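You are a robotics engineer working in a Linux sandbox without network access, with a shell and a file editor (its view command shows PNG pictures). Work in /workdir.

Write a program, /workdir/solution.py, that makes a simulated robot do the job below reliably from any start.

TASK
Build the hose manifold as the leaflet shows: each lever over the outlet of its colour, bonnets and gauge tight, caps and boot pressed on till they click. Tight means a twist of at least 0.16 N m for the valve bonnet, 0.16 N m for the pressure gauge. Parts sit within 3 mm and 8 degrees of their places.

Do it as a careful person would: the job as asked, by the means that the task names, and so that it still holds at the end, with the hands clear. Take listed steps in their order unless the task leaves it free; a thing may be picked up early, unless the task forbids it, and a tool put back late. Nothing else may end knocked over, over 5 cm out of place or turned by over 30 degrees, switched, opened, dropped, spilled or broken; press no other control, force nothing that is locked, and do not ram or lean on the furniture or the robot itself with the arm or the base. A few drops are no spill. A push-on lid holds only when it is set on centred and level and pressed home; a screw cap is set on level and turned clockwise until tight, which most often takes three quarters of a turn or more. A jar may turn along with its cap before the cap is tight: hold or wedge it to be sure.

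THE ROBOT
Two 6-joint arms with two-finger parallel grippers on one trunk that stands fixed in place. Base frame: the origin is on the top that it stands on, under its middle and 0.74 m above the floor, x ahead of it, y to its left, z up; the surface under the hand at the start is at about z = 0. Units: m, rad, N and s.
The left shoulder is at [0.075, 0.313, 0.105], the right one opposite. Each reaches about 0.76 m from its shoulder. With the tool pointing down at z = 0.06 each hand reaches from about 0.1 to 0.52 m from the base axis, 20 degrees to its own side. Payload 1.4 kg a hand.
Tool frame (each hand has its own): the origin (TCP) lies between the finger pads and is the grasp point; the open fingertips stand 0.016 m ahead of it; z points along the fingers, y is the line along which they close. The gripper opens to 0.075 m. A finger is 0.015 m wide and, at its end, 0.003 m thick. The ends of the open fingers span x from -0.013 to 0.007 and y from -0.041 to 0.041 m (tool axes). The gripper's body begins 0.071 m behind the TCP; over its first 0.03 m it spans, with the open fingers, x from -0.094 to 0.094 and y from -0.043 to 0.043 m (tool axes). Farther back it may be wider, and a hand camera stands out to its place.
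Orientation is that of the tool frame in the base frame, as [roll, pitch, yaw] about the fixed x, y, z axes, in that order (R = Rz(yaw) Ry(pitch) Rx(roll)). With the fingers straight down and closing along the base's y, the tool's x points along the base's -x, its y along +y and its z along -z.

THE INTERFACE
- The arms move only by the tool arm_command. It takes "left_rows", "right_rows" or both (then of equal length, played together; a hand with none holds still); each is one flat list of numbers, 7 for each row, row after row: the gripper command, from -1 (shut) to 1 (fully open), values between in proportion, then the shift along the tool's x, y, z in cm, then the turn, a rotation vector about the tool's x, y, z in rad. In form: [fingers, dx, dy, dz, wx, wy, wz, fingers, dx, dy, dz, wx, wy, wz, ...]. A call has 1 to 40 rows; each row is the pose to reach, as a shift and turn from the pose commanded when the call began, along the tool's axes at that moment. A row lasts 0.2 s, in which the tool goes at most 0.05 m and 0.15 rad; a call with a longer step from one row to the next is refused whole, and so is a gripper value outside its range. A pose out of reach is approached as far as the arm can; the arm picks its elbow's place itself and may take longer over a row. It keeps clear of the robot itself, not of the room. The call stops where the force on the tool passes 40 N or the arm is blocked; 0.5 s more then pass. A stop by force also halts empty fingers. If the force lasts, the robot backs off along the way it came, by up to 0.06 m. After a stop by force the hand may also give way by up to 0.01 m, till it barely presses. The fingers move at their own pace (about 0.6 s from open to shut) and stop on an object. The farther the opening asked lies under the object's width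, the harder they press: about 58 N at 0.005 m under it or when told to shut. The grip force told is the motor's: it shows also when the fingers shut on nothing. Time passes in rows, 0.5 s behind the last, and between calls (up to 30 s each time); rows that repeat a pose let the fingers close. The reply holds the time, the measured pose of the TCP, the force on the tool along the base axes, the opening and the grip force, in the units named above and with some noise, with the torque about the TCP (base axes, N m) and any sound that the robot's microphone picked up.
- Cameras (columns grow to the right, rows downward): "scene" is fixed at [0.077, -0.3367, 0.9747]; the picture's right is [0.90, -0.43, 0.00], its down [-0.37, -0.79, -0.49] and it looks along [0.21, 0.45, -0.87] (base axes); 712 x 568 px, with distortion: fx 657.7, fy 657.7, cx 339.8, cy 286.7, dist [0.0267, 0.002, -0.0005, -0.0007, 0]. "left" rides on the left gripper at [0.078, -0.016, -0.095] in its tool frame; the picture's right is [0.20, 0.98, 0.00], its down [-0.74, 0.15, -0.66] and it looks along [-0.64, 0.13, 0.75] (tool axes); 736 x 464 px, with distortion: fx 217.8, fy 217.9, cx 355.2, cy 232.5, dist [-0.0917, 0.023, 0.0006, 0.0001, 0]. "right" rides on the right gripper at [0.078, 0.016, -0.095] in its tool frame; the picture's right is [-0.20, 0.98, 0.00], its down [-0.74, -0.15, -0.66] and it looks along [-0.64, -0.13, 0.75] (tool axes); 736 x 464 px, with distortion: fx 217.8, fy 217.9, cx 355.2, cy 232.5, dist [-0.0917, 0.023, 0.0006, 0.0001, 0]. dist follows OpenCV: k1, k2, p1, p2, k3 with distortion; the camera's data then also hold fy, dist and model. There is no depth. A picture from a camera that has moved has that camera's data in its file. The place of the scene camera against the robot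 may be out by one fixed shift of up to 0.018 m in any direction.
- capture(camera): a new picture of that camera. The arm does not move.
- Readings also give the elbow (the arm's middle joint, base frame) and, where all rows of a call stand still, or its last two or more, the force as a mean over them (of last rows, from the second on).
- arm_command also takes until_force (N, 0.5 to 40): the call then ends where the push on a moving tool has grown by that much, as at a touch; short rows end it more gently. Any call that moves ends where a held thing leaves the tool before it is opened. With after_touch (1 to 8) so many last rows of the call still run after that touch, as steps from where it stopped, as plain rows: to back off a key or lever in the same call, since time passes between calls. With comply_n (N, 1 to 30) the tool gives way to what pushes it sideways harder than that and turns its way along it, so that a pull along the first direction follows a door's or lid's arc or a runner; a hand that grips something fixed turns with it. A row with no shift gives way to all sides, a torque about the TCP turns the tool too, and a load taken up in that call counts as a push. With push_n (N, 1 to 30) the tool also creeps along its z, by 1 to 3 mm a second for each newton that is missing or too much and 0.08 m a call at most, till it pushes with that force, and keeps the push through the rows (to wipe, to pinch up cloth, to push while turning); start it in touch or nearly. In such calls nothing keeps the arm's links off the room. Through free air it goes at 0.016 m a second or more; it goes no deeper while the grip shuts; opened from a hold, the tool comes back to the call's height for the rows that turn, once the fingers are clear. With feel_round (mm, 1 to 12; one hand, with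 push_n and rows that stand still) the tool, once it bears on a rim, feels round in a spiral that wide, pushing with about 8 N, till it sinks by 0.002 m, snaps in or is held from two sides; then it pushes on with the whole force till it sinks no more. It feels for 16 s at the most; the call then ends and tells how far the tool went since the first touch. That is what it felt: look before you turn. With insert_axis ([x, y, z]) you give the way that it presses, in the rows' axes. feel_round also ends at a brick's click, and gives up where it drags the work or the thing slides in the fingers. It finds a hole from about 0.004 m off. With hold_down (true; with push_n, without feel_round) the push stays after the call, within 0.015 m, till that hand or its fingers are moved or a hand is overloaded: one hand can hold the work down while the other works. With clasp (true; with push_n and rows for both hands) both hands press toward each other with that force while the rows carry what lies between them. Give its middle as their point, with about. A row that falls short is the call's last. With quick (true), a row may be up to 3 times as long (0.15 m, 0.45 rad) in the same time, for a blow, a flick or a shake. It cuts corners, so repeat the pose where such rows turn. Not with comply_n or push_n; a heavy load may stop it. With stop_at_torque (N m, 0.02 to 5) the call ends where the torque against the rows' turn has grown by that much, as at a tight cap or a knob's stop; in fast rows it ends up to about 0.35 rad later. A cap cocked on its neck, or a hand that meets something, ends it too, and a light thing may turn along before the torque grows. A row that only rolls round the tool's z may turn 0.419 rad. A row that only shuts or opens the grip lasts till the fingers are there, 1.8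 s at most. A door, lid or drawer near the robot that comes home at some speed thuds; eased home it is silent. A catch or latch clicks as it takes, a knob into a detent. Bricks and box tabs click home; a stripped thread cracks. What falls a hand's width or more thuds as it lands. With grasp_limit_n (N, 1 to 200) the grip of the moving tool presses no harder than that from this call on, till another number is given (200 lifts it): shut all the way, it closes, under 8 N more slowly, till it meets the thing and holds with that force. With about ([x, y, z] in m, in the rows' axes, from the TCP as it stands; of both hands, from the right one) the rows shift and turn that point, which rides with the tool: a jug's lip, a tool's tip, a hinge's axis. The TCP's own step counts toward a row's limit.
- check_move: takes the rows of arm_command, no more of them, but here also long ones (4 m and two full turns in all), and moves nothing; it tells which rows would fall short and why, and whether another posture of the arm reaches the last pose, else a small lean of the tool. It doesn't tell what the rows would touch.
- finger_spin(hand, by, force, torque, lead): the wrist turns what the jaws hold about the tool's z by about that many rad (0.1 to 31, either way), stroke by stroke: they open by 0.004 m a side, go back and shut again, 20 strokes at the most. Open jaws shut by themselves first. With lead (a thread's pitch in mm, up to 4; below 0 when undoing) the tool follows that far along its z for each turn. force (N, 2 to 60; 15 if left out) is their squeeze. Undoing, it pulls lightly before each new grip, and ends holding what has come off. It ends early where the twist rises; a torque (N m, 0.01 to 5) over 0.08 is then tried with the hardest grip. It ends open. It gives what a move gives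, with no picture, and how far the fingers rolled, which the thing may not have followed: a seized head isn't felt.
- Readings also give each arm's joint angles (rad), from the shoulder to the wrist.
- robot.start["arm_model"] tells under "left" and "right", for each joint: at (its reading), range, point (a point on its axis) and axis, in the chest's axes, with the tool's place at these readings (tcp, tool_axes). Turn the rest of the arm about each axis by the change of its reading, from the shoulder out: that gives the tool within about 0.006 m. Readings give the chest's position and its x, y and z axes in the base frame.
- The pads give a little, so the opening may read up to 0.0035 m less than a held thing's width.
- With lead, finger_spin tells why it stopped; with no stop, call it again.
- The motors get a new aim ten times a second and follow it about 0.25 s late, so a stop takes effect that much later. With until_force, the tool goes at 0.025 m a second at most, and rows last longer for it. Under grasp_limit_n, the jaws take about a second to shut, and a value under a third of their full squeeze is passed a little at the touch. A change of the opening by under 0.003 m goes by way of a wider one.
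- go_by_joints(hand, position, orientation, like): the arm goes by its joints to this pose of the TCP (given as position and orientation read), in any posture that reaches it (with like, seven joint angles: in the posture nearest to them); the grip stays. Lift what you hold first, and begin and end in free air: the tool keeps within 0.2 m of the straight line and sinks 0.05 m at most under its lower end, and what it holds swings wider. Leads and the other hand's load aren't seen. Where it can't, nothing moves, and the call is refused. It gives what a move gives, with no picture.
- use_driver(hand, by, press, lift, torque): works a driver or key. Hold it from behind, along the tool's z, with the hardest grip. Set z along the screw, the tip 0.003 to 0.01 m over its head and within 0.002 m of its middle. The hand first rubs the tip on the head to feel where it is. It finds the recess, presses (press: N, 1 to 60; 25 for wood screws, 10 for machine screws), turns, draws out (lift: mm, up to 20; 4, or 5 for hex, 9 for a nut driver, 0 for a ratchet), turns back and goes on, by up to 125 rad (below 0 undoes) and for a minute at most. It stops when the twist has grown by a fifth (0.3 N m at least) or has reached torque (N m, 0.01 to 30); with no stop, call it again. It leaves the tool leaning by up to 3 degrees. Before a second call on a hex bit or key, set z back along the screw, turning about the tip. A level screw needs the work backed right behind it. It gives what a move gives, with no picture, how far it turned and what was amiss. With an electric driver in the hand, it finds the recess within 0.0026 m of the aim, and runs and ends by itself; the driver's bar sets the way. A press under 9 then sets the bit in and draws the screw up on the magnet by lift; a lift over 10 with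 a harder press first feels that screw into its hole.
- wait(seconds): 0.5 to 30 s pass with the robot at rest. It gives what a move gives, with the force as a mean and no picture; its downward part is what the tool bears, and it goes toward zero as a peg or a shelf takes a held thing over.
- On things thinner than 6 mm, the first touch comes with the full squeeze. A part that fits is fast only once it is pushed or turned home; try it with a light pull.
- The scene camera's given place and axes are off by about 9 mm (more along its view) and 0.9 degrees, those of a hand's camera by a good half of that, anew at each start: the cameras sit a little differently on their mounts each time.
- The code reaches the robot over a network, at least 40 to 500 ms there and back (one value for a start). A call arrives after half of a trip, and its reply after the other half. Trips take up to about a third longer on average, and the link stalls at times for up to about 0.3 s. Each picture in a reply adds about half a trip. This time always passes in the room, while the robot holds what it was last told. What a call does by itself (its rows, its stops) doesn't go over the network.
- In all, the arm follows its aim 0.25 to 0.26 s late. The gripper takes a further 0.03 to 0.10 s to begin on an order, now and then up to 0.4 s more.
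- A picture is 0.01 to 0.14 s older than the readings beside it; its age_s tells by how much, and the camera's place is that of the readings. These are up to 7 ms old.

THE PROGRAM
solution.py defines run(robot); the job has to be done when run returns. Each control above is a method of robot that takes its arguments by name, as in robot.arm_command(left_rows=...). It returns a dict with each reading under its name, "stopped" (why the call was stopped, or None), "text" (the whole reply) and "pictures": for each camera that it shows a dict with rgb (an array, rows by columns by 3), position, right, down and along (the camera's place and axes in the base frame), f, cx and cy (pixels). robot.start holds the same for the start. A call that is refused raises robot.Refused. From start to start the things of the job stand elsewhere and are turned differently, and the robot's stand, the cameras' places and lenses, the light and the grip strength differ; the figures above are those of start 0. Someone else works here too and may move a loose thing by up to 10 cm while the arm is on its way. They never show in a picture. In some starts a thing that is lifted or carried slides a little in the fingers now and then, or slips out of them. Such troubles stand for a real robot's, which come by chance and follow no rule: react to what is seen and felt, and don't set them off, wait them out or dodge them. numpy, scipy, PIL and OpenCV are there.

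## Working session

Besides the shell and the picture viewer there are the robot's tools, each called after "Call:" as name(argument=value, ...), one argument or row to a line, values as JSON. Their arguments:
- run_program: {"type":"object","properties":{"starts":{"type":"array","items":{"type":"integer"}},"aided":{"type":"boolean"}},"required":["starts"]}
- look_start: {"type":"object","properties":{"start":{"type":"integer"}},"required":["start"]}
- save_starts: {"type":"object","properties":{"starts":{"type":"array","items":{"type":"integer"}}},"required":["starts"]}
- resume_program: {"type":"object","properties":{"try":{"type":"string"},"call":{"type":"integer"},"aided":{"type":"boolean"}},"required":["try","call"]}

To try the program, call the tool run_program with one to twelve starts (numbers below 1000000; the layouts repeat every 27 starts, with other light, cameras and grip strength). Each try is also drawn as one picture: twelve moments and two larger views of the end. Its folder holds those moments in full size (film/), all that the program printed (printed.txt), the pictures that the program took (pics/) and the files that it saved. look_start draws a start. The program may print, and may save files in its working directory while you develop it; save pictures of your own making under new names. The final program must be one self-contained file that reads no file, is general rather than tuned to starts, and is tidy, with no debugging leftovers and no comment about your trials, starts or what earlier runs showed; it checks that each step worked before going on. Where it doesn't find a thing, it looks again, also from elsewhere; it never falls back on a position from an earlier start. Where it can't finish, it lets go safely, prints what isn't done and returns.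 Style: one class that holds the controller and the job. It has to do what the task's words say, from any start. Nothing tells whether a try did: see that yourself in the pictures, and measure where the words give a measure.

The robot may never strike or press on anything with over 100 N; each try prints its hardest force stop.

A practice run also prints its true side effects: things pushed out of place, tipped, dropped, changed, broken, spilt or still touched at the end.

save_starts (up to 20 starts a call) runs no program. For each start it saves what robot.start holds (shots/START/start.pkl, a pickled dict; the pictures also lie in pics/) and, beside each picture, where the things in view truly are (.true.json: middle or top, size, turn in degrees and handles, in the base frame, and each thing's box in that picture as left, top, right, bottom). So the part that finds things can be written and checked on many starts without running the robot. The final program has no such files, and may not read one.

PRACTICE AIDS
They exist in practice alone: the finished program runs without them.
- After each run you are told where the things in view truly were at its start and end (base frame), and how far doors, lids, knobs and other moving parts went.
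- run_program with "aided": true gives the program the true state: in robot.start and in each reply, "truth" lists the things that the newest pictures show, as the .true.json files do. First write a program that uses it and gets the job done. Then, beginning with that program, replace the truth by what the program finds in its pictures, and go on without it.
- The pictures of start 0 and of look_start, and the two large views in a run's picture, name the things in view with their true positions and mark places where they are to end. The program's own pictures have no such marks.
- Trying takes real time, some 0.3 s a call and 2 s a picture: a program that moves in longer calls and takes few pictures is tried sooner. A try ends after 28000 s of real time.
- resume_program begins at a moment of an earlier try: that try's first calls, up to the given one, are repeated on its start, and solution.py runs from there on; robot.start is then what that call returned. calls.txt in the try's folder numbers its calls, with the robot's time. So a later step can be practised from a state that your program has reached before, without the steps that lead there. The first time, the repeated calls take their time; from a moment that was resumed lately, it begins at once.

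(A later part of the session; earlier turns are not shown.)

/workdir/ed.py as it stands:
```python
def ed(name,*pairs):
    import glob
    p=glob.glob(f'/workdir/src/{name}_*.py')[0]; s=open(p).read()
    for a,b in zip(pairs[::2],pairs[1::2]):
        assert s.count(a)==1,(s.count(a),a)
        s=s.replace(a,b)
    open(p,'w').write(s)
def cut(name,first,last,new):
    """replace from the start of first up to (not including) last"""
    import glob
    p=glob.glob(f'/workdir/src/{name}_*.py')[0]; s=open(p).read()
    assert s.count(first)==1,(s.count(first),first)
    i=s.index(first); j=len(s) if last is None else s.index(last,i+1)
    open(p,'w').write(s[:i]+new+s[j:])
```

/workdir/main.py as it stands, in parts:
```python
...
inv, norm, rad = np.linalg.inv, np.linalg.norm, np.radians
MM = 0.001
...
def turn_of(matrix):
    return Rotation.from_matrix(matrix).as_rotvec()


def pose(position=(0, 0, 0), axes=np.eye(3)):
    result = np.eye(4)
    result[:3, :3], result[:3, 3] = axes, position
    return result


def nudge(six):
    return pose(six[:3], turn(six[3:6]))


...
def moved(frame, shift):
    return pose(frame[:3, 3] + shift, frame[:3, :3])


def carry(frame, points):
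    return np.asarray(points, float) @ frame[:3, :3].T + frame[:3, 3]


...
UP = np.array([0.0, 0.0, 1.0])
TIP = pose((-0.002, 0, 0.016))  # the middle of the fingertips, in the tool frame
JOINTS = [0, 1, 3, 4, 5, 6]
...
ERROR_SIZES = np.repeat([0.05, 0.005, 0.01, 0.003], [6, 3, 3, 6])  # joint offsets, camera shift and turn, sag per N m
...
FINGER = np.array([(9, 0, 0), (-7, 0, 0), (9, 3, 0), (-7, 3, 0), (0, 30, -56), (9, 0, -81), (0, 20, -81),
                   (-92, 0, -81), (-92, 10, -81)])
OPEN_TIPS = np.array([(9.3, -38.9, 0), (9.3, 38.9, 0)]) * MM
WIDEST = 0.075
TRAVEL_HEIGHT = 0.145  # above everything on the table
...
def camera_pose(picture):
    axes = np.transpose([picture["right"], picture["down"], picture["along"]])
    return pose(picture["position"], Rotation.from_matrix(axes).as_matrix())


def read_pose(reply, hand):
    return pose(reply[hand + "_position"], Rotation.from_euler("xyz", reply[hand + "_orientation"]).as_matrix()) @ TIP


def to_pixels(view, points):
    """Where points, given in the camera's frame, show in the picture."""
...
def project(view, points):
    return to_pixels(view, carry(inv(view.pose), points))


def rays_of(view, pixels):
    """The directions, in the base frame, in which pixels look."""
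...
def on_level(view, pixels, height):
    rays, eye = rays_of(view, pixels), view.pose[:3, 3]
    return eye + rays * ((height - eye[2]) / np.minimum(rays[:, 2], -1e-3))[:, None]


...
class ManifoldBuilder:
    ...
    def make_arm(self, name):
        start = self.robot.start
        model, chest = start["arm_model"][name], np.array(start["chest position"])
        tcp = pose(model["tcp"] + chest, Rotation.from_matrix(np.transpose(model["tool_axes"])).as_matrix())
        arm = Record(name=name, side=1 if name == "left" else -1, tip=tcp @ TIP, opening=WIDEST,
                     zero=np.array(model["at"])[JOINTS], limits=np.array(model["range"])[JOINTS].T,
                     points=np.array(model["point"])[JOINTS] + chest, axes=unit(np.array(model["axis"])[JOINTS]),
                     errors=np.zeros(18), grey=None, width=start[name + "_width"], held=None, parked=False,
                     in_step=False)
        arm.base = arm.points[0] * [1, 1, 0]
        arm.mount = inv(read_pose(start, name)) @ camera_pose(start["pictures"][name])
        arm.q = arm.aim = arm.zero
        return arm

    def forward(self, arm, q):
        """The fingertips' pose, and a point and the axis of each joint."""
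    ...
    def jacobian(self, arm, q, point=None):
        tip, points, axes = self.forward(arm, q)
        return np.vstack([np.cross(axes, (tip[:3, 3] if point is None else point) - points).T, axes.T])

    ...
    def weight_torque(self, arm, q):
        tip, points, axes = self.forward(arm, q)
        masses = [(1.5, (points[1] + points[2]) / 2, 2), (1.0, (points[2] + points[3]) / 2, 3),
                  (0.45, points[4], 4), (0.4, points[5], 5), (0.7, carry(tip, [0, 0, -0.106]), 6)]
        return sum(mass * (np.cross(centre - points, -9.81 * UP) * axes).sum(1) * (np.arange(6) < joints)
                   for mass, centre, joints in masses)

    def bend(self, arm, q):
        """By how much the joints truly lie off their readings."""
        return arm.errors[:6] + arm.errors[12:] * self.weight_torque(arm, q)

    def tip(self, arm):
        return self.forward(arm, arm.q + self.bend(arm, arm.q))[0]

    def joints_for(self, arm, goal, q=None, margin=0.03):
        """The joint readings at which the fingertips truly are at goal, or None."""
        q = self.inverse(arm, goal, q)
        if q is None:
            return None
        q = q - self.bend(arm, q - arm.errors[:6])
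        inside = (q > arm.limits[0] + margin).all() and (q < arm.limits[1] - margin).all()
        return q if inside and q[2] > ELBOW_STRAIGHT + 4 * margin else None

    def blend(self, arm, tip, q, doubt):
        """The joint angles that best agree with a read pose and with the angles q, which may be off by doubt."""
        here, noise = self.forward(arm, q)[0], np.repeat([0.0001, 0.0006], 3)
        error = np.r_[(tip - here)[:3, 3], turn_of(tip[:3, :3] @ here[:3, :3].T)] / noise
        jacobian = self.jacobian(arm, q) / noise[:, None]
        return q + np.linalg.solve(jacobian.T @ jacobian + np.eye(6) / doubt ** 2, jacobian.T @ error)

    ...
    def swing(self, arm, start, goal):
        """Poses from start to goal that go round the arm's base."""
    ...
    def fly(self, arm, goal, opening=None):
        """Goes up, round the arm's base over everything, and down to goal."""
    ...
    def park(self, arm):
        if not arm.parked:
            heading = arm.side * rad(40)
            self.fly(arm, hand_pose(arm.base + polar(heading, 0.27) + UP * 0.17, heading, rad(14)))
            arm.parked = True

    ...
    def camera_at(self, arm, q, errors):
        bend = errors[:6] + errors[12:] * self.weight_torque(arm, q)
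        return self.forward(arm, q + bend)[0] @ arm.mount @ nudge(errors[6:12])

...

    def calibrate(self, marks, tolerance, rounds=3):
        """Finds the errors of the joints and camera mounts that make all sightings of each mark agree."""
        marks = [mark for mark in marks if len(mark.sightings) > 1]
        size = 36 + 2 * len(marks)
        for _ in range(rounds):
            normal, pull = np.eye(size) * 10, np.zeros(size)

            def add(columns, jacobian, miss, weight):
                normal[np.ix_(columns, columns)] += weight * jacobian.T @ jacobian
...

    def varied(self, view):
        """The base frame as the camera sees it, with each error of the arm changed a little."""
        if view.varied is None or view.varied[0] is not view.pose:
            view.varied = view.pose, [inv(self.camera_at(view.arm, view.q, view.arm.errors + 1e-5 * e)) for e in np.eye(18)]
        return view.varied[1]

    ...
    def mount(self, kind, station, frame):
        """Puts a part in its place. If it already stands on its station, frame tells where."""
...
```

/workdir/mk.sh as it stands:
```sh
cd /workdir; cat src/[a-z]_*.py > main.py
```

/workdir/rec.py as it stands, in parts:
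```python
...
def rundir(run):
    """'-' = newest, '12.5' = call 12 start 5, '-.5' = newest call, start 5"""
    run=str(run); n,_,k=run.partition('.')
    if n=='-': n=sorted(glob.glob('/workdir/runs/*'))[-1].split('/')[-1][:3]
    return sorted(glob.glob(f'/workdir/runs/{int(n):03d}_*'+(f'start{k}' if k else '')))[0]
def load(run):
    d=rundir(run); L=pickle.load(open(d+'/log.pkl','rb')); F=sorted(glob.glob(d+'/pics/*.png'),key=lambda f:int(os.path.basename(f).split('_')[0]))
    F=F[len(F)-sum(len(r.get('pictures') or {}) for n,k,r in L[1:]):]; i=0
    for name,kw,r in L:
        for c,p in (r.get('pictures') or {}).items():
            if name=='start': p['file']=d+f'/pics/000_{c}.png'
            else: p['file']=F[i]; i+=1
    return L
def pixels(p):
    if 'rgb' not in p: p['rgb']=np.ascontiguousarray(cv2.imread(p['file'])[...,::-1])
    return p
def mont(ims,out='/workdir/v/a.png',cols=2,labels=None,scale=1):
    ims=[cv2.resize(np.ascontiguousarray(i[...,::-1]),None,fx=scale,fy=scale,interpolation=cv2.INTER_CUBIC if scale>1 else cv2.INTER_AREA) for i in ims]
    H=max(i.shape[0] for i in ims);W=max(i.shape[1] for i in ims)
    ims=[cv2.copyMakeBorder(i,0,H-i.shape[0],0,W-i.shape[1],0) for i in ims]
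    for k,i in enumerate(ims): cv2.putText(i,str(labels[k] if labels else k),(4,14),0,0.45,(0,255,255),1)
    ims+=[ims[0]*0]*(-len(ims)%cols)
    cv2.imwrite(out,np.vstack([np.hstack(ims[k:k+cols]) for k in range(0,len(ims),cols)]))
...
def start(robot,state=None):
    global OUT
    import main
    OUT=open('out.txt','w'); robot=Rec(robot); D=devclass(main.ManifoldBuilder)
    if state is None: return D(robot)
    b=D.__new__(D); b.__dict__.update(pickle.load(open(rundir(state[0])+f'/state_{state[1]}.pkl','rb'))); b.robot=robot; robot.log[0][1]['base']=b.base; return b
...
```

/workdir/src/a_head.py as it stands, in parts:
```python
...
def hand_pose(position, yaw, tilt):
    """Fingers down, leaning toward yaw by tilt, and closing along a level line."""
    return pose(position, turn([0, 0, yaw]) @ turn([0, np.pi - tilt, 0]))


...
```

```bash
cd /workdir && cat > /tmp/e2.py <<'EOF'
from ed import *
ed('c','''in_step=False)
''','''in_step=False, touches=[])
''')
cut('d','    def calibrate(','    def varied(','''    def measures(self, view, points):
        """Where points, given in the camera's frame, show in the picture, and how far off they are."""
        return np.c_[to_pixels(view, points), norm(points, axis=1)]

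    def calibrate(self, marks, tolerance, rounds=3):
        """Finds the errors of the joints and camera mounts that make all sightings and touches agree."""
        marks = [mark for mark in marks if len(mark.sightings) > 1]
        size = 36 + 2 * len(marks)
        for _ in range(rounds):
            normal, pull = np.eye(size) * 10, np.zeros(size)

            def add(columns, jacobian, miss, weight):
                normal[np.ix_(columns, columns)] += jacobian.T * weight @ jacobian
                pull[columns] += jacobian.T * weight @ miss

            for index, mark in enumerate(marks):
                for s in mark.sightings:
                    expected = self.measures(s.view, carry(inv(s.view.pose), mark.middle[None]))[0]
                    if s.jacobian is None:
                        points = [carry(v, mark.middle) for v in self.varied(s.view)]
                        points += [carry(inv(s.view.pose), mark.middle + 1e-5 * e) for e in np.eye(3)[:2]]
                        s.jacobian = (self.measures(s.view, np.array(points)) - expected).T / 1e-5
                    columns = np.r_[np.arange(18) + 18 * (s.view.arm is self.right), 36 + 2 * index + np.arange(2)]
                    noise = np.r_[[np.hypot(0.6, 0.12 / s.distance)] * 2, RN * s.distance ** 2 if s.distance < 0.21 else 1]
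                    miss = np.r_[s.pixel, s.distance] - expected
                    add(columns, s.jacobian, miss, (s.score / noise) ** 2 / (1 + (norm(miss / noise) / tolerance) ** 2))
            for index, arm in enumerate(self.arms):
                view, columns = next(v for v in self.shots if v.arm is arm), np.arange(18) + 18 * index
                tips = [to_pixels(view, carry(inv(arm.mount @ nudge(arm.errors[6:12] + 1e-5 * e)), OPEN_TIPS)).ravel()
                        for e in np.eye(7)[:, 1:]]
                add(columns[6:12], (np.array(tips[1:]) - tips[0]).T / 1e-5, arm.tip_pixels.ravel() - tips[0], TW)
                add(columns, np.diag(1 / ERROR_SIZES), -arm.errors / ERROR_SIZES, 1.0)
                for q in arm.touches:
                    slope, height = self.jacobian(arm, q)[2], self.tip_height(arm, q)
                    add(columns, np.r_[slope, np.zeros(6), slope * self.weight_torque(arm, q)][None],
                        np.array([-height]), 1 / (0.0005 ** 2 + (height / 6) ** 2))
            step = np.linalg.solve(normal, pull)
            for index, arm in enumerate(self.arms):
                arm.errors = arm.errors + step[18 * index:18 * index + 18]
            for mark, shift in zip(marks, step[36:].reshape(-1, 2)):
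                mark.middle, mark.frame = mark.middle + [*shift, 0], moved(mark.frame, [*shift, 0])
            for view in self.shots:
                view.pose = self.camera_at(view.arm, view.q, view.arm.errors)

''')
ed('c','''    def joints_for(''','''    def tip_height(self, arm, q):
        """The height of the fingertips' lowest corner."""
        return carry(self.forward(arm, q + self.bend(arm, q))[0], FINGER[:2] * MM)[:, 2].min()

    def joints_for(''')
ed('a','WIDEST = 0.075','RN, TW = 0.1, 3.0\nWIDEST = 0.075')
EOF
python /tmp/e2.py && sh mk.sh && cat > t5.py <<'EOF'
import main,re,collections
from off import *
def laststate(run,tag=None):
    d=rundir(run); f=max(glob.glob(d+'/state_*.pkl'),key=os.path.getmtime) if tag is None else d+f'/state_{tag}.pkl'
    b=ManifoldBuilder.__new__(ManifoldBuilder); b.__dict__.update(pickle.load(open(f,'rb'))); b.say=b.show=lambda *a:0
    b.L=pickle.load(open(d+'/log.pkl','rb'))
    for a in b.arms: a.touches=[]; a.all=[]
    for l in open(d+'/out.txt'):
        m=re.match(r'(\d+)\s+TOUCH (\w+)',l)
        if m and int(m[1])<len(b.L):
            a=getattr(b,m[2]); r=b.L[int(m[1])][2]; a.all.append(b.blend(a,read_pose(r,a.name),np.array(r[a.name+'_joint angles'])[JOINTS],0.0008))
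    for t in b.marks:
        for s in t.sightings: s.jacobian=None
    return b
if __name__=='__main__':
  main.RN=float(sys.argv[1]); main.TW=float(sys.argv[2]); R=collections.defaultdict(list)
  for k in (0,1,2,3,5,6):
    b=laststate(f'31.{k}')
    for a in b.arms: a.touches=a.all
    b.calibrate(b.marks,5,2); b.calibrate(b.marks,1.5,2)
    for a in b.arms:
        v=next(v for v in b.shots if v.arm is a); M=a.mount@nudge(a.errors[6:12]); v2=Record(**vars(v)); v2.pose=M
        P=on_level(v2,a.tip_pixels,0) if 0 else [M[:3,3]+r*(0-M[2,3])/r[2] for r in rays_of(v2,a.tip_pixels)]
        print(k,a.name[0],(a.errors*1000).round(1).tolist(),'touch',np.round([1000*b.tip_height(a,q) for q in a.all],1)[:12],'tips',(np.ravel(P)*1000).round(1)[[0,1,3,4]])
    S=[(t,s) for t in b.marks if len(t.sightings)>1 for s in t.sightings]
    print('   resid %.2f'%np.median([norm(project(s.view,t.middle)-s.pixel) for t,s in S]))
    for t,s in S:
        if s.distance<0.21: R[t.kind.split()[-1],s.distance<0.155].append(s.distance/norm(t.middle-s.view.pose[:3,3])-1)
  for k in sorted(R): print(k,len(R[k]),(np.percentile(R[k],[16,50,84])*100).round(1))
EOF
python t5.py 100 3
```

```text
0 l [5.7, -9.3, -4.2, 2.3, -40.7, 45.0, -2.6, -4.4, -6.3, -6.5, -2.9, -3.7, 0.0, 0.6, 1.8, 4.2, 0.8, 0.2] touch [-1.   0.7  0.7] tips [  9.1 -39.    9.2  39.3]
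0 r [-7.5, -16.2, 1.7, 42.6, 8.4, -50.3, 4.3, -3.9, 4.6, -4.4, -4.9, 0.2, 0.0, 1.7, 0.9, 6.8, 1.9, -0.1] touch [] tips [  8.9 -38.8   9.4  38.8]
   resid 0.85
1 l [22.9, -13.1, 44.7, -22.7, 31.3, 30.5, 0.9, 2.7, -1.2, -13.7, -7.0, -9.8, -0.0, 1.1, -5.9, 6.4, 2.9, 2.3] touch [-2.4 -1.8 -2.3 -0.3 -0.2 -2.7  0.9 -0.1 -0.2  1.1  0.8  0.2] tips [  6.8 -39.4   7.   40.2]
1 r [-5.6, -38.4, 9.2, -0.5, -12.8, 42.3, -5.9, -1.0, 17.4, 1.7, 4.2, -2.1, 0.0, 2.2, 2.5, 11.3, 19.2, -2.7] touch [-0.5  0.6  1.1  1.2] tips [  7.8 -38.2   7.9  38.5]
   resid 0.78
2 l [8.9, -19.0, 38.8, -40.0, -16.1, 39.2, -3.0, -3.5, 2.1, -2.9, -2.2, -10.2, -0.0, 1.5, -5.0, 6.1, 1.3, 1.1] touch [-1.5 -1.4 -2.7  0.1  0.3 -0.   0.2 -0.9  0.9  1.1  0.6  1.1] tips [  7.4 -38.9   8.4  40.1]
2 r [-0.5, -53.4, 49.4, -35.3, 14.9, 30.3, -2.8, 1.0, -8.5, 3.5, 5.9, -12.2, 0.0, 2.7, -2.5, 17.4, 10.4, -0.2] touch [-1.4 -1.4 -0.6  0.6  0.8  0.5  0.7  1. ] tips [  8.  -37.9   8.8  39. ]
   resid 0.83
3 l [20.8, 5.8, 30.4, -32.0, -9.4, 0.9, 0.9, 1.3, -5.9, -8.7, 10.9, -7.2, -0.0, 0.4, -6.3, 2.8, 1.9, 0.3] touch [-1.7 -1.5 -4.   0.3 -2.7 -0.5 -0.7  0.9  0.7  1.2  0.9  0.9] tips [  8.4 -39.4   8.9  40.6]
3 r [-28.0, -30.9, 18.8, 16.8, -31.4, 54.0, -2.2, -1.9, 8.0, -9.0, -2.0, -3.0, 0.0, 2.1, 0.1, 10.3, 4.9, -0.2] touch [-0.5] tips [  9.1 -38.2   9.2  38.5]
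   resid 1.02
5 l [27.3, 2.6, -7.6, -44.1, 25.3, 12.4, 1.2, -1.0, 2.7, -13.7, 1.0, -8.4, 0.0, 0.1, -0.0, 3.2, 0.8, 0.8] touch [ 0.1 -0.2 -1.3 -1.3  0.2  0.4 -0.4 -0.2  2.6  2.6 -0.1  1.6] tips [  7.5 -39.2   8.   40. ]
5 r [-3.3, -10.1, -18.0, -10.0, 20.8, -30.7, -0.8, 2.6, 11.5, -5.5, 2.4, -9.8, 0.0, 0.4, 3.1, 9.6, 9.3, -0.7] touch [1.5 1.7] tips [  7.5 -38.5   7.9  38.9]
   resid 0.65
6 l [6.3, 0.1, -18.7, 37.8, -2.8, 0.0, 4.2, -5.2, 16.2, -0.8, -3.4, -9.0, 0.0, 0.1, 5.2, 1.7, 2.9, 2.8] touch [ 0.3  0.2 -0.7  0.4  0.2  5.7  5.7] tips [  8.  -39.2   8.7  39.8]
6 r [4.0, -21.8, -27.7, 58.7, 16.4, 18.0, 1.4, 2.4, 8.4, 1.0, -6.7, -17.7, 0.0, 1.5, 6.0, 10.9, 11.4, -2.6] touch [] tips [  8.  -37.4   8.7  38.3]
   resid 0.76
('bonnet', np.False_) 32 [-0.5  1.   2.1]
('bonnet', np.True_) 18 [-1.   0.1  3.2]
('boot', np.False_) 6 [-1.4 -1.   0.4]
('boot', np.True_) 3 [-2.2 -2.1 -1.9]
('cap', np.False_) 9 [0.6 1.4 1.6]
('cap', np.True_) 7 [0.5 1.6 3.5]
('collar', np.False_) 12 [1.  1.5 3.6]
('collar', np.True_) 9 [1.  2.3 3.5]
('gauge', np.False_) 17 [-3.7 -3.5  0.1]
('gauge', np.True_) 1 [-1.5 -1.5 -1.5]
('lever', np.False_) 12 [0.1 0.6 2.2]
('lever', np.True_) 8 [-0.7  0.5  2.3]
('plug', np.False_) 29 [0.6 2.  3.4]
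('plug', np.True_) 4 [1.6 3.3 3.8]
('port', np.False_) 2 [0.8 0.9 1.1]
('ring', np.False_) 36 [1.  1.8 2.4]
('ring', np.True_) 13 [1.  2.5 2.9]
('seat', np.False_) 10 [0.9 1.3 1.8]
('stand', np.False_) 3 [-0.7 -0.4  0.2]
```

```bash
cd /workdir && cat > t6.py <<'EOF'
"""free-form bundle to find the structure of the errors"""
from t5 import *
from scipy.optimize import least_squares
def setup(k,side):
    b=laststate(f'31.{k}'); a=getattr(b,side)
    M=[t for t in b.marks if t.support>1 and sum(s.view.arm is a for s in t.sightings)>1]
    S=[(i,s) for i,t in enumerate(M) for s in t.sightings if s.view.arm is a and s.score>0.5]
    V=list({id(s.view):s.view for i,s in S}.values()); vi={id(v):j for j,v in enumerate(V)}
    W=[b.weight_torque(a,v.q) for v in V]; WT=[b.weight_torque(a,q) for q in a.all]
    I=np.array([i for i,s in S]); J=np.array([vi[id(s.view)] for i,s in S]); px=np.array([s.pixel for i,s in S]); D=np.array([s.distance for i,s in S]); Z=np.array([t.middle[2] for t in M])
    noise=np.hypot(.6,.12/D); kinds=[M[i].kind for i in I]
    def model(e,q,w): return nudge([0,0,e[18],e[19],e[20],0])@b.forward(a,q+e[:6]+e[12:18]*w)[0]
    def cam(x):
        e=x[:24]; P=np.c_[x[24:].reshape(-1,2),Z]; C=np.array([inv(model(e,v.q,w)@a.mount@nudge(e[6:12])) for v,w in zip(V,W)])
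        return np.einsum('nij,nj->ni',C[J,:3,:3],P[I])+C[J,:3,3]
    def parts(x):
        e=x[:24]; c=cam(x)
        r1=((to_pixels(V[0],c)-px)/noise[:,None]).ravel()
        r2=np.array([carry(model(e,q,w),FINGER[:2]*MM)[:,2].min() for q,w in zip(a.all,WT)])/0.0005
        r3=(to_pixels(V[0],carry(inv(a.mount@nudge(e[6:12])),OPEN_TIPS+[e[21],0,0]+e[22]*np.array([[0,-1,0],[0,1,0]])))-a.tip_pixels).ravel()*1.7
        return r1,r2,r3
    x0=np.r_[a.errors,np.zeros(6),np.array([t.middle[:2] for t in M]).ravel()]
    return b,a,x0,parts,cam,D,kinds
R=collections.defaultdict(list)
for k in (0,1,2,3,5,6):
    b,a,x0,parts,cam,D,kinds=setup(k,'left')
    for name,extra in (('plain',[1e-6]*6),('tips',[1e-6]*3+[.003,.003,1e-6]),('base',[.005,.01,.01,1e-6,1e-6,1e-6]),('both',[.005,.01,.01,.003,.003,1e-6])):
        sz=np.r_[ERROR_SIZES,extra]
        f=lambda x: np.concatenate([*parts(x),x[:24]/sz,(x[24:]-x0[24:])/0.3])
        r=least_squares(f,x0,loss='cauchy',f_scale=1.5,x_scale=np.r_[sz,np.ones(len(x0)-24)*.01],max_nfev=12)
        r1,r2,r3=parts(r.x); print(k,name,'cost %.0f'%r.cost,'pix %.2f touch %.1f'%(np.median(abs(r1)),np.median(abs(r2))*.5),(r.x[[1,2,3,6,7,8,13,14,15,18,19,20,21,22]]*1000).round(1).tolist())
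    ratio=D/norm(cam(r.x),axis=1)-1
    for kk,d,x in zip(kinds,D,ratio):
        if d<.21: R[kk.split()[-1],bool(d<.155)].append(x)
for k in sorted(R): print(k,len(R[k]),(np.percentile(R[k],[16,50,84])*100).round(1))
EOF
time python t6.py
```

```text
0 plain cost 114 pix 0.48 touch 1.0 [-7.7, -13.4, 1.2, -2.8, -4.3, -6.8, 0.4, 3.4, 3.8, 0.0, 0.0, -0.0, -0.0, 0.0]
0 tips cost 111 pix 0.48 touch 0.2 [-7.0, -8.7, -2.5, -3.5, -3.0, -7.6, 0.4, 3.1, 2.9, 0.0, 0.0, -0.0, -1.5, 0.9]
0 base cost 101 pix 0.54 touch 0.3 [7.9, -12.2, 0.1, -2.8, -4.1, -6.5, 0.2, 2.6, 4.9, -3.2, 2.9, -15.1, -0.0, 0.0]
0 both cost 98 pix 0.54 touch 0.1 [7.6, -9.9, -2.5, -3.4, -3.2, -6.9, 0.2, 2.7, 4.3, -3.1, 2.4, -15.7, -1.3, 0.7]
1 plain cost 492 pix 0.45 touch 0.8 [-10.0, 4.6, -24.3, 0.0, 4.2, -1.9, 0.8, 2.0, 3.8, -0.0, 0.0, -0.0, -0.0, 0.0]
1 tips cost 473 pix 0.45 touch 0.5 [-7.3, 7.4, -26.0, 0.0, 4.7, -2.8, 0.6, 1.4, 2.4, -0.0, 0.0, -0.0, -2.7, 1.5]
1 base cost 428 pix 0.43 touch 0.6 [-1.9, -2.8, -19.6, 0.2, 3.5, -0.7, 0.7, 2.2, 4.6, -1.8, 0.2, -10.2, -0.0, 0.0]
1 both cost 429 pix 0.43 touch 0.9 [-2.2, -3.0, -19.8, 0.1, 3.3, -0.7, 0.7, 2.2, 4.6, -1.6, 0.5, -9.4, -0.8, 0.3]
2 plain cost 245 pix 0.47 touch 0.4 [-16.9, 20.7, -42.4, -3.4, -1.0, 2.0, 1.5, -1.5, 4.6, 0.0, 0.0, -0.0, -0.0, 0.0]
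2 tips cost 240 pix 0.47 touch 0.4 [-15.9, 19.8, -42.1, -4.4, -1.0, 1.8, 1.4, -1.5, 4.4, 0.0, 0.0, -0.0, -3.3, 1.0]
2 base cost 198 pix 0.42 touch 0.2 [-4.7, 7.8, -40.1, -3.7, -2.1, 2.6, 1.1, -0.1, 5.7, -2.0, 1.6, -12.9, -0.0, 0.0]
2 both cost 196 pix 0.42 touch 0.2 [-4.9, 7.7, -40.1, -4.0, -2.1, 2.5, 1.1, -0.1, 5.7, -1.9, 1.6, -12.6, -1.4, 0.5]
3 plain cost 184 pix 0.57 touch 0.5 [-4.3, 15.2, -41.9, 2.4, 4.5, -6.5, 0.9, -1.0, 1.8, -0.0, -0.0, -0.0, -0.0, 0.0]
3 tips cost 178 pix 0.59 touch 0.4 [-4.5, 14.1, -42.3, 1.1, 4.5, -6.6, 1.0, -0.7, 1.6, -0.0, -0.0, -0.0, -3.4, 0.8]
3 base cost 129 pix 0.45 touch 0.1 [19.4, -13.1, -34.2, 0.7, 2.1, -3.8, 0.6, 1.8, 3.4, -2.0, -2.5, -27.5, -0.0, 0.0]
3 both cost 117 pix 0.42 touch 0.1 [19.7, -19.7, -35.3, 1.2, 2.5, -4.2, 0.5, 3.1, 2.3, -2.1, -1.9, -26.6, -1.0, 0.0]
5 plain cost 216 pix 0.40 touch 1.1 [0.5, 13.9, -52.6, 2.4, 1.8, 1.5, 0.1, -2.6, 3.1, 0.0, 0.0, -0.0, -0.0, 0.0]
5 tips cost 208 pix 0.40 touch 0.8 [2.1, 13.5, -53.3, 1.5, 2.0, 1.1, -0.0, -2.5, 2.7, 0.0, 0.0, -0.0, -4.3, 0.8]
5 base cost 177 pix 0.37 touch 0.2 [6.5, 8.5, -63.1, 1.2, 1.2, 3.3, 0.5, 0.2, 7.2, 1.1, -0.4, -16.7, -0.0, 0.0]
5 both cost 173 pix 0.38 touch 0.3 [8.7, 5.7, -61.1, 0.2, 1.2, 3.0, 0.4, 0.3, 6.1, 1.0, -0.8, -16.0, -3.4, 1.0]
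6 plain cost 532 pix 0.57 touch 0.3 [-2.5, -29.8, 31.9, 4.7, -3.9, 15.6, -0.0, 8.3, 1.2, 0.0, -0.0, -0.0, -0.0, 0.0]
6 tips cost 533 pix 0.57 touch 0.5 [-1.8, -11.5, 31.8, 4.1, -3.9, 15.4, 0.0, 5.0, 2.4, -0.0, -0.0, -0.0, -1.9, 0.8]
6 base cost 513 pix 0.51 touch 0.2 [15.9, 0.4, 22.8, 3.8, -3.3, 15.1, -0.2, 3.2, 4.2, -0.4, -3.9, -19.8, -0.0, 0.0]
6 both cost 488 pix 0.51 touch 0.4 [15.2, -7.2, 29.3, 3.8, -2.9, 14.9, -0.2, 3.6, 2.3, -1.9, -3.9, -18.0, -3.3, 1.0]
('bonnet', False) 31 [-0.5 -0.   0.8]
('bonnet', True) 18 [-1.6 -0.1  1.1]
('boot', False) 6 [-0.3  0.1  0.2]
('boot', True) 3 [0.2 0.2 0.4]
('cap', False) 8 [0.1 1.2 1.7]
('cap', True) 6 [-0.1  1.2  2.4]
('collar', False) 10 [1.1 1.3 3. ]
('collar', True) 8 [1.4 2.3 3.3]
('gauge', False) 17 [-3.2 -2.9  0.4]
('gauge', True) 1 [-0.8 -0.8 -0.8]
('lever', False) 6 [0.3 0.6 0.8]
('lever', True) 5 [-0.3 -0.1  1.7]
('plug', False) 26 [0.6 1.4 1.9]
('plug', True) 4 [1.1 2.1 2.8]
('port', False) 2 [-0.4 -0.4 -0.4]
('ring', False) 36 [0.4 0.8 1.6]
('ring', True) 3 [0.5 0.6 1.7]
('seat', False) 10 [-0.3  0.1  0.5]
('stand', False) 2 [-1.  -0.7 -0.4]
real	6m37.123s
user	6m50.507s
sys	0m0.246s
```

```bash
cd /workdir && cat > /tmp/l.py <<'EOF'
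import sys; sys.path.insert(0,'/workdir')
from off import *
ims=[]
for k in range(27):
    st=pickle.load(open(f'shots/{k}/start.pkl','rb')); p=st['pictures']['scene']
    v=Record(pose=camera_pose(p),focal=np.array([p['f'],p['fy']]),centre=np.array([p['cx'],p['cy']]),distortion=p['dist'])
    X,Y=np.meshgrid(np.arange(0.85,0.3,-0.004),np.arange(0.75,-0.25,-0.004),indexing='ij')
    px=project(v,np.stack([X,Y,0*X],-1)).astype(np.float32)
    im=cv2.remap(np.asarray(p['rgb']),px[...,0],px[...,1],cv2.INTER_LINEAR)
    for x in (0.5,0.6,0.7): im[int((0.85-x)/0.004),::4]=(0,0,255)
    for y in (0,0.2,0.4): im[::4,int((0.75-y)/0.004)]=(0,0,255)
    ims.append(im)
mont(ims,cols=6)
EOF
python /tmp/l.py
```

```text
(no output)
```

View /workdir/v/a.png

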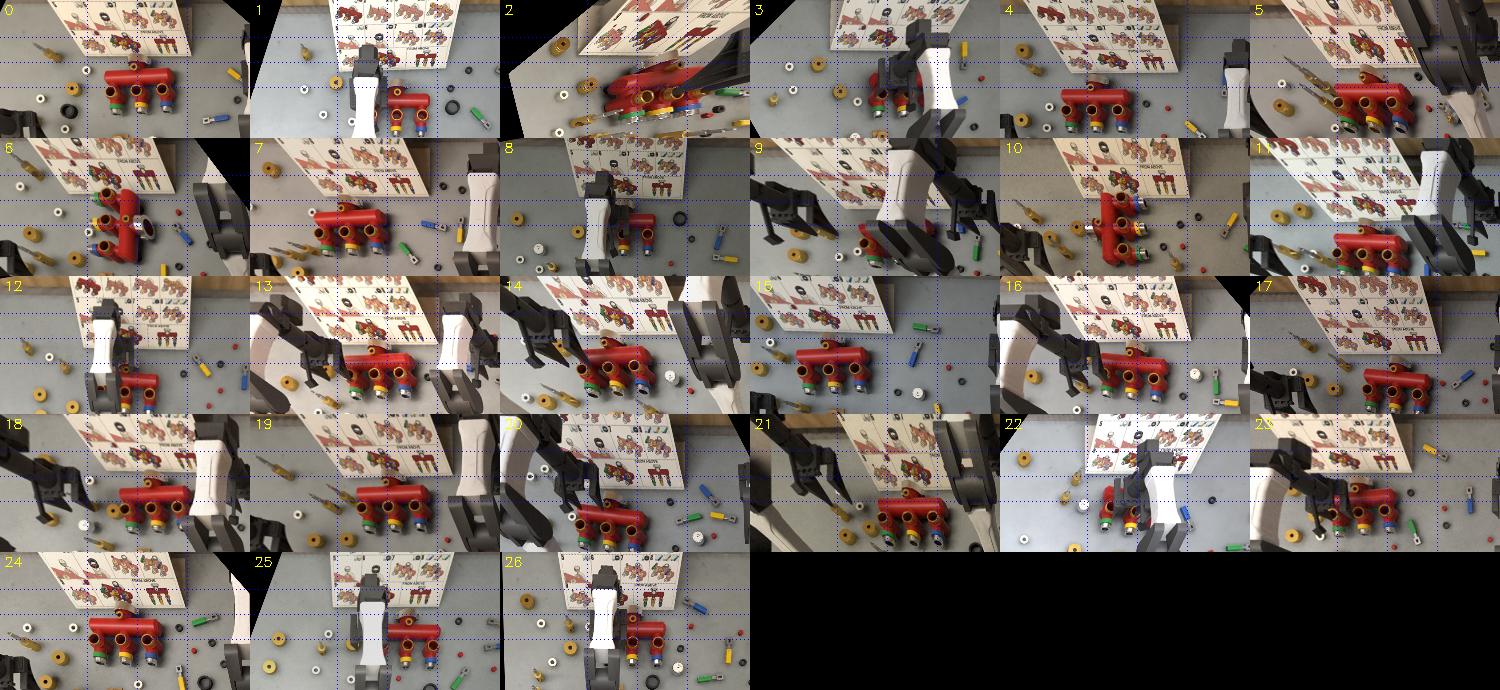

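```bash
cd /workdir && cat > /tmp/g.py <<'EOF'
import sys; sys.path.insert(0,'/workdir')
from t5 import *
ims=[];lab=[]
for run,pt,n in (('31.5',(0.388,-0.067,0.022),7),('31.1',(0.137,0.241,0.022),3)):
    b=laststate(run,'survey'); L=load(run); C=[i for i,x in enumerate(L) if x[0]=='capture'][:23]
    V=[(norm(v.pose[:3,3]-pt),i,v) for i,v in zip(C,b.shots)]
    V=[x for x in sorted(V,key=lambda x:x[0]) if 30<project(x[2],np.array(pt))[0]<700 and 30<project(x[2],np.array(pt))[1]<330][:n]
    for d,i,v in V:
        im=pixels(list(L[i][2]['pictures'].values())[0])['rgb']; x,y=project(v,np.array(pt)).astype(int); h=30
        ims.append(cv2.resize(im[y-h:y+h,x-h:x+h],(280,280),interpolation=cv2.INTER_CUBIC)); lab.append(f'{run} {i} d{d:.2f}')
mont(ims,cols=5,labels=lab)
EOF
python /tmp/g.py; python - <<'EOF'
import sys; sys.path.insert(0,'/workdir')
from t5 import *
b=laststate('31.1','bonnet_yellow'); a=b.left
print(a.limits.round(2))
for i in range(751,762):
    r=b.L[i][2]
    if 'left_width' in r: print(i,np.round(r['left_joint angles'],2),r['left_position'],np.round(np.degrees(r['left_orientation'])))
for r in (0.08,0.1,0.12,0.15,0.18,0.2):
    print(r,[[t for t in range(-20,40,4) if b.joints_for(a,hand_pose(a.base+[r,0,z],0,rad(t))) is not None][::20] + [t for t in range(-20,40,4) if b.joints_for(a,hand_pose(a.base+[r,0,z],0,rad(t))) is not None][-1:] for z in (0.0,0.04,0.1,0.15)])
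EOF
```

```text
[[-2.58 -1.54  0.03 -1.54  0.03 -2.06]
 [ 3.02  2.06  3.05  1.54  3.11  2.06]]
751 [ 0.32  0.37  0.    1.35  1.34  1.46 -0.62] [0.3939, 0.1966, 0.1285] [-177.    7.  126.]
752 [ 0.65 -0.63  0.    2.25  1.46  1.38 -1.02] [0.1461, 0.2414, 0.1202] [-177.   11.   84.]
754 [ 0.65 -0.64  0.    2.29  1.44  1.38 -1.02] [0.145, 0.2422, 0.112] [-177.   11.   84.]
756 [ 0.65 -0.03  0.    2.28  1.39  1.37 -1.02] [0.1428, 0.2416, 0.0581] [-150.   -6.   86.]
757 [ 0.64  0.08  0.    2.28  1.31  1.37 -1.02] [0.1513, 0.2366, 0.0364] [-148.   -7.   85.]
758 [ 0.64  0.08  0.    2.28  1.3   1.37 -1.03] [0.1529, 0.2357, 0.0353] [-148.   -7.   86.]
759 [ 0.64  0.08  0.    2.28  1.3   1.37 -1.03] [0.1531, 0.2357, 0.0354] [-148.   -6.   86.]
760 [ 0.63  0.08  0.    2.28  1.31  1.37 -1.04] [0.1533, 0.2358, 0.0356] [-148.   -6.   86.]
761 [ 0.63  0.07  0.    2.28  1.34  1.37 -1.04] [0.1513, 0.238, 0.0413] [-148.   -7.   85.]
0.08 [[-20, 32], [-20, 36], [-8, 36], [28, 36]]
0.1 [[-20, 36], [-20, 36], [-12, 36], [16, 36]]
0.12 [[-20, 36], [-20, 36], [-16, 36], [12, 36]]
0.15 [[-20, 36], [-20, 36], [-16, 36], [4, 36]]
0.18 [[-20, 36], [-20, 36], [-16, 36], [4, 36]]
0.2 [[-20, 36], [-20, 36], [-16, 36], [0, 36]]
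```

View /workdir/v/a.png

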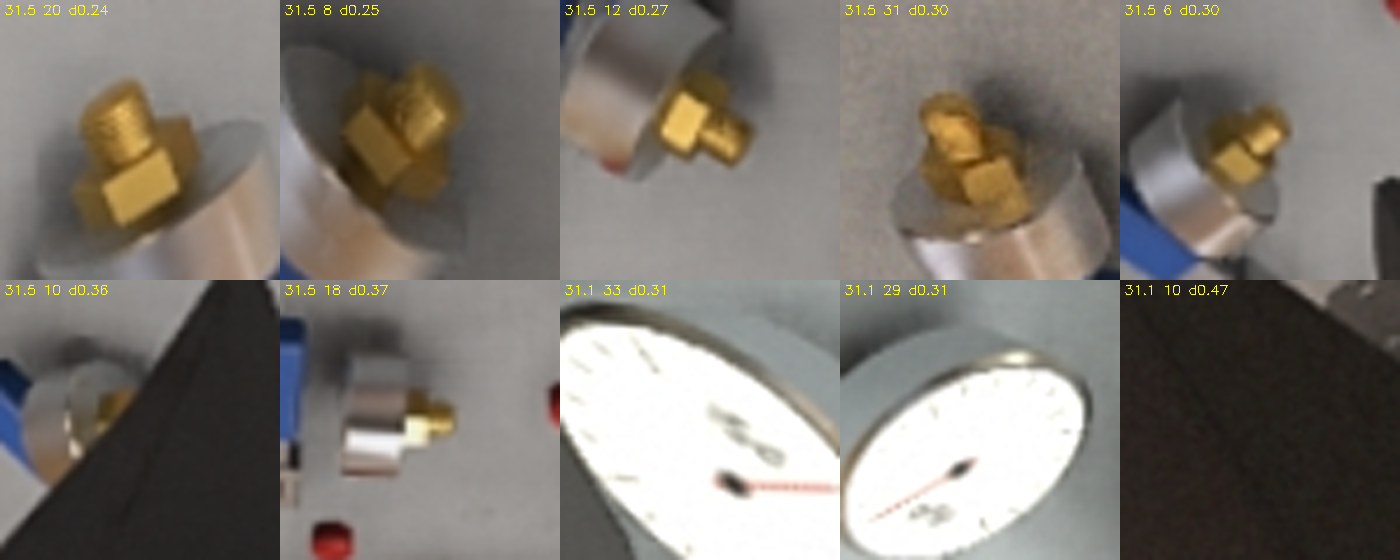

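```bash
cd /workdir && python - <<'EOF'
import sys; sys.path.insert(0,'/workdir')
from t5 import *
b=laststate('31.1','bonnet_yellow')
print(b.L[756][2]['text'][:300])
np.set_printoptions(precision=2)
for k in (0,1,2,3,5,6):
    G=pickle.load(open(rundir(f'31.{k}')+'/lags.pkl','rb'))
    bad=[(i,g) for i,g in enumerate(G) if abs(g[3]-g[4]).max()>0.12]
    top=max(G,key=lambda g:g[4][2]); print(k,'max',top[4],b.forward(b.left if top[0]==1 else b.right,top[4])[0][:3,3],len(bad))
    for i,g in bad[:3]: print('    ',i,g[0],g[1],g[3],g[4])
# friction / payload
import collections
R=collections.defaultdict(list)
for k in (0,1,2,3,5,6):
    for side,kind,before,aim,q,rows,w,jz in pickle.load(open(rundir(f'31.{k}')+'/lags.pkl','rb')):
        if side==1 and len(rows)==4 and abs(aim-q).max()<.1 and abs(rows[-1]-rows[-2]).max()<1e-9:
            d=rows[-2]-rows[0]
            if abs(d[1])>.004 and abs(q-before).max()>.08: R[kind and kind.split()[-1]].append(((aim-q)[1],np.sign(d[1]),jz[1],abs(w[1]),k))
for kind,v in R.items():
    v=np.array(v); X=np.c_[v[:,1],v[:,1]*v[:,3],v[:,2]*9.81/80]; res=v[:,0]-X[:,:2]@[.0075,.0014]
    print(kind,len(v),'down %d'%(v[:,1]>0).sum(),'mass %.2f'%(res@X[:,2]/(X[:,2]@X[:,2])),np.linalg.lstsq(X,v[:,0],rcond=None)[0]*[1000,1000,1])
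EOF
```

```text
time: 1897.2
left_position: [0.1428, 0.2416, 0.0581]
left_orientation: [-2.611, -0.106, 1.497]
left_wrist_force: [-0.4, -0.9, 1.8]
left_torque: [0.16, 0.04, 0.05]
left_width: 0.0645
left_gripper_force: 0.1
left_joint angles: [0.649, -0.031, 0.0, 2.285, 1.393, 1.372, -1.018]
left_elbow: [0.0691, 0.29
0 max [-0.38 -0.21  2.4   0.81  1.61 -0.04] [0.24 0.38 0.01] 8
     100 1 None [-0.37  0.87  0.55  1.06  1.61 -0.05] [-0.37  0.92  0.42  1.15  1.61 -0.05]
     376 1 None [ 0.54  0.74  0.96  1.34  1.41 -1.01] [ 0.53  0.69  1.02  1.25  1.46 -0.62]
     386 1 None [ 0.54  0.74  0.97  1.34  1.41 -1.01] [0.53 0.68 1.05 1.26 1.77 0.88]
1 max [ 0.14 -0.3   2.48  0.85  1.72  0.73] [ 0.23 -0.28  0.01] 7
     410 1 None [ 0.55  0.47  1.39  1.21  1.38 -0.99] [ 0.53  0.45  1.41  1.16  1.38 -0.73]
     461 1 None [ 0.35  0.33  1.55  1.22  1.43 -0.96] [ 0.33  0.35  1.53  1.19  1.43 -0.79]
     517 1 None [ 0.35  0.33  1.57  1.2   1.43 -0.96] [ 0.32  0.36  1.55  1.16  1.45 -0.62]
2 max [ 1.16 -0.33  2.49  0.9   1.42 -0.78] [ 0.13 -0.15  0.01] 5
     254 1 None [ 0.4   0.54  1.29  1.27  1.41 -0.99] [ 0.38  0.51  1.32  1.2   1.42 -0.72]
     323 1 None [ 0.19  0.36  1.52  1.21  1.45 -0.98] [ 0.17  0.38  1.5   1.17  1.47 -0.75]
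     335 1 bonnet [-1.08 -0.27  2.49  0.2   1.54 -0.04] [-0.39  0.96  0.39  0.96  1.58 -0.04]
3 max [ 0.53 -0.17  2.36  0.83  1.53 -0.25] [0.24 0.2  0.01] 10
     320 1 None [ 0.52  0.52  1.29  1.26  1.43 -0.95] [ 0.5   0.52  1.28  1.19  1.51 -0.3 ]
     330 1 None [ 0.52  0.52  1.29  1.26  1.43 -0.95] [0.48 0.54 1.26 1.25 1.7  0.83]
     334 1 None [0.49 0.51 1.28 1.23 1.68 0.68] [0.49 0.53 1.27 1.24 1.7  0.8 ]
5 max [-1.22 -0.15  2.49  0.21  1.53 -0.02] [0.17 0.59 0.  ] 4
     323 1 None [ 0.51  0.5   1.34  1.26  1.39 -0.96] [ 0.49  0.49  1.37  1.18  1.44 -0.52]
     405 1 None [ 0.29  0.36  1.54  1.23  1.42 -0.94] [ 0.26  0.39  1.51  1.18  1.46 -0.52]
     509 1 None [-0.    0.3   1.63  1.14  1.37 -0.95] [-0.01  0.27  1.67  1.06  1.42 -0.54]
6 max [-1.2  -0.22  2.6  -0.05  1.57  0.01] [0.18 0.61 0.02] 3
     676 1 None [ 0.16  0.43  1.42  1.16  1.44 -0.93] [0.09 0.46 1.39 1.15 1.69 0.87]
     686 1 None [ 0.16  0.43  1.42  1.16  1.44 -0.93] [ 0.13  0.46  1.39  1.1   1.47 -0.55]
     703 1 None [ 0.16  0.43  1.42  1.16  1.44 -0.93] [ 0.13  0.47  1.39  1.09  1.51 -0.32]
None 1369 down 608 mass 0.01 [3.12 1.5  0.01]
plug 41 down 22 mass 0.33 [-3.62  2.54  0.34]
ring 50 down 12 mass 0.07 [18.53  0.    0.06]
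bonnet 46 down 13 mass 0.28 [11.1   1.    0.27]
gauge 5 down 2 mass 0.18 [0.36 2.18 0.23]
collar 48 down 12 mass 0.16 [5.35 1.21 0.21]
lever 11 down 0 mass 0.13 [26.71 14.64 -2.94]
cap 51 down 22 mass 0.10 [-5.58  2.92  0.1 ]
boot 12 down 6 mass 0.05 [18.02 -0.47  0.05]
```

```bash
cd /workdir && cat > solution.py <<'EOF'
import sys; sys.path.insert(0,'/workdir')
from main import *
import rec,pickle
def run(robot):
    b=rec.start(robot); a=b.left; R=[]
    b.park(b.left); b.park(b.right)
    def check(arm,goal):
        path=[p for p in b.swing(arm,b.tip(arm),moved(goal,UP*0.09))][::3]+[moved(goal,UP*0.06),moved(goal,UP*0.03),goal]
        origin=inv(b.forward(arm,arm.aim)[0]@inv(TIP)); rows=[]
        for p in path:
            s=origin@p@inv(TIP); rows+=[0.4,*s[:3,3]*100,*turn_of(s[:3,:3])]
        try: r=robot.check_move(**{arm.name+'_rows':[float(x) for x in rows]})
        except robot.Refused as e: r={'text':'REFUSED '+str(e)}
        return len(path),r
    b.fly(a,hand_pose(a.base+[0.17,0,0.13],0,rad(10)))
    for r in (0.09,0.11,0.13,0.16):
        for z in (0.003,0.062):
            for yaw in (0,30,60,90,110):
                for tilt in (-20,-8,4,16,28):
                    g=hand_pose(a.base+[r,0,z],rad(yaw),rad(tilt)); q=b.joints_for(a,g)
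                    if q is not None: R.append((r,z,yaw,tilt,q,*check(a,g)))
    pickle.dump(R,open('checks.pkl','wb'))
EOF
```

```text
(no output)
```

Call:
run_program(
  starts=[15],
  aided=true,
)

```text
start 15: the program ran to its end; ended at 48 s after 191 calls; force stops 0; side effects: none; picture: runs/032_start15/film.png
truly, at the start (base frame, m): manifold body middle [0.452, 0.356, 0.04], turned -86.0 degrees; valve plug middle [0.484, 0.563, 0.052], turned 142.0 degrees; gland ring middle [0.12, 0.496, 0.007], turned -35.0 degrees; spacer collar middle [0.415, -0.117, 0.005], turned 103.0 degrees; valve lever middle [0.617, 0.024, 0.008], turned 172.0 degrees; valve plug middle [0.293, 0.483, 0.052], turned 106.0 degrees; gland ring middle [0.545, 0.618, 0.007], turned -167.0 degrees; spacer collar middle [0.152, 0.315, 0.005], turned 152.0 degrees; valve lever middle [0.277, -0.032, 0.008], turned 104.0 degrees; valve plug middle [0.175, 0.397, 0.052], turned -37.0 degrees; gland ring middle [0.221, 0.579, 0.007], turned -37.0 degrees; spacer collar middle [0.368, 0.132, 0.005], turned 159.0 degrees; valve lever middle [0.516, 0.064, 0.008], turned -110.0 degrees; valve bonnet middle [0.309, 0.615, 0.011], turned -127.0 degrees; stem cap middle [0.124, -0.098, 0.007], turned 71.0 degrees; valve bonnet middle [0.443, 0.659, 0.011], turned 177.0 degrees
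truly, at the end (base frame, m): manifold body middle [0.452, 0.356, 0.04], turned -86.0 degrees; valve plug middle [0.484, 0.563, 0.052], turned 142.0 degrees; gland ring middle [0.12, 0.496, 0.007], turned -35.0 degrees; spacer collar middle [0.415, -0.117, 0.005], turned 103.0 degrees; valve lever middle [0.617, 0.024, 0.008], turned 172.0 degrees; valve plug middle [0.293, 0.483, 0.052], turned 106.0 degrees; gland ring middle [0.545, 0.618, 0.007], turned -167.0 degrees; spacer collar middle [0.152, 0.315, 0.005], turned 152.0 degrees; valve lever middle [0.277, -0.032, 0.008], turned 104.0 degrees; valve plug middle [0.175, 0.397, 0.052], turned -37.0 degrees; gland ring middle [0.221, 0.579, 0.007], turned -37.0 degrees; spacer collar middle [0.368, 0.132, 0.005], turned 159.0 degrees; valve lever middle [0.516, 0.064, 0.008], turned -110.0 degrees; valve bonnet middle [0.309, 0.615, 0.011], turned -127.0 degrees; stem cap middle [0.124, -0.098, 0.007], turned 71.0 degrees; valve bonnet middle [0.443, 0.659, 0.011], turned 177.0 degrees
```

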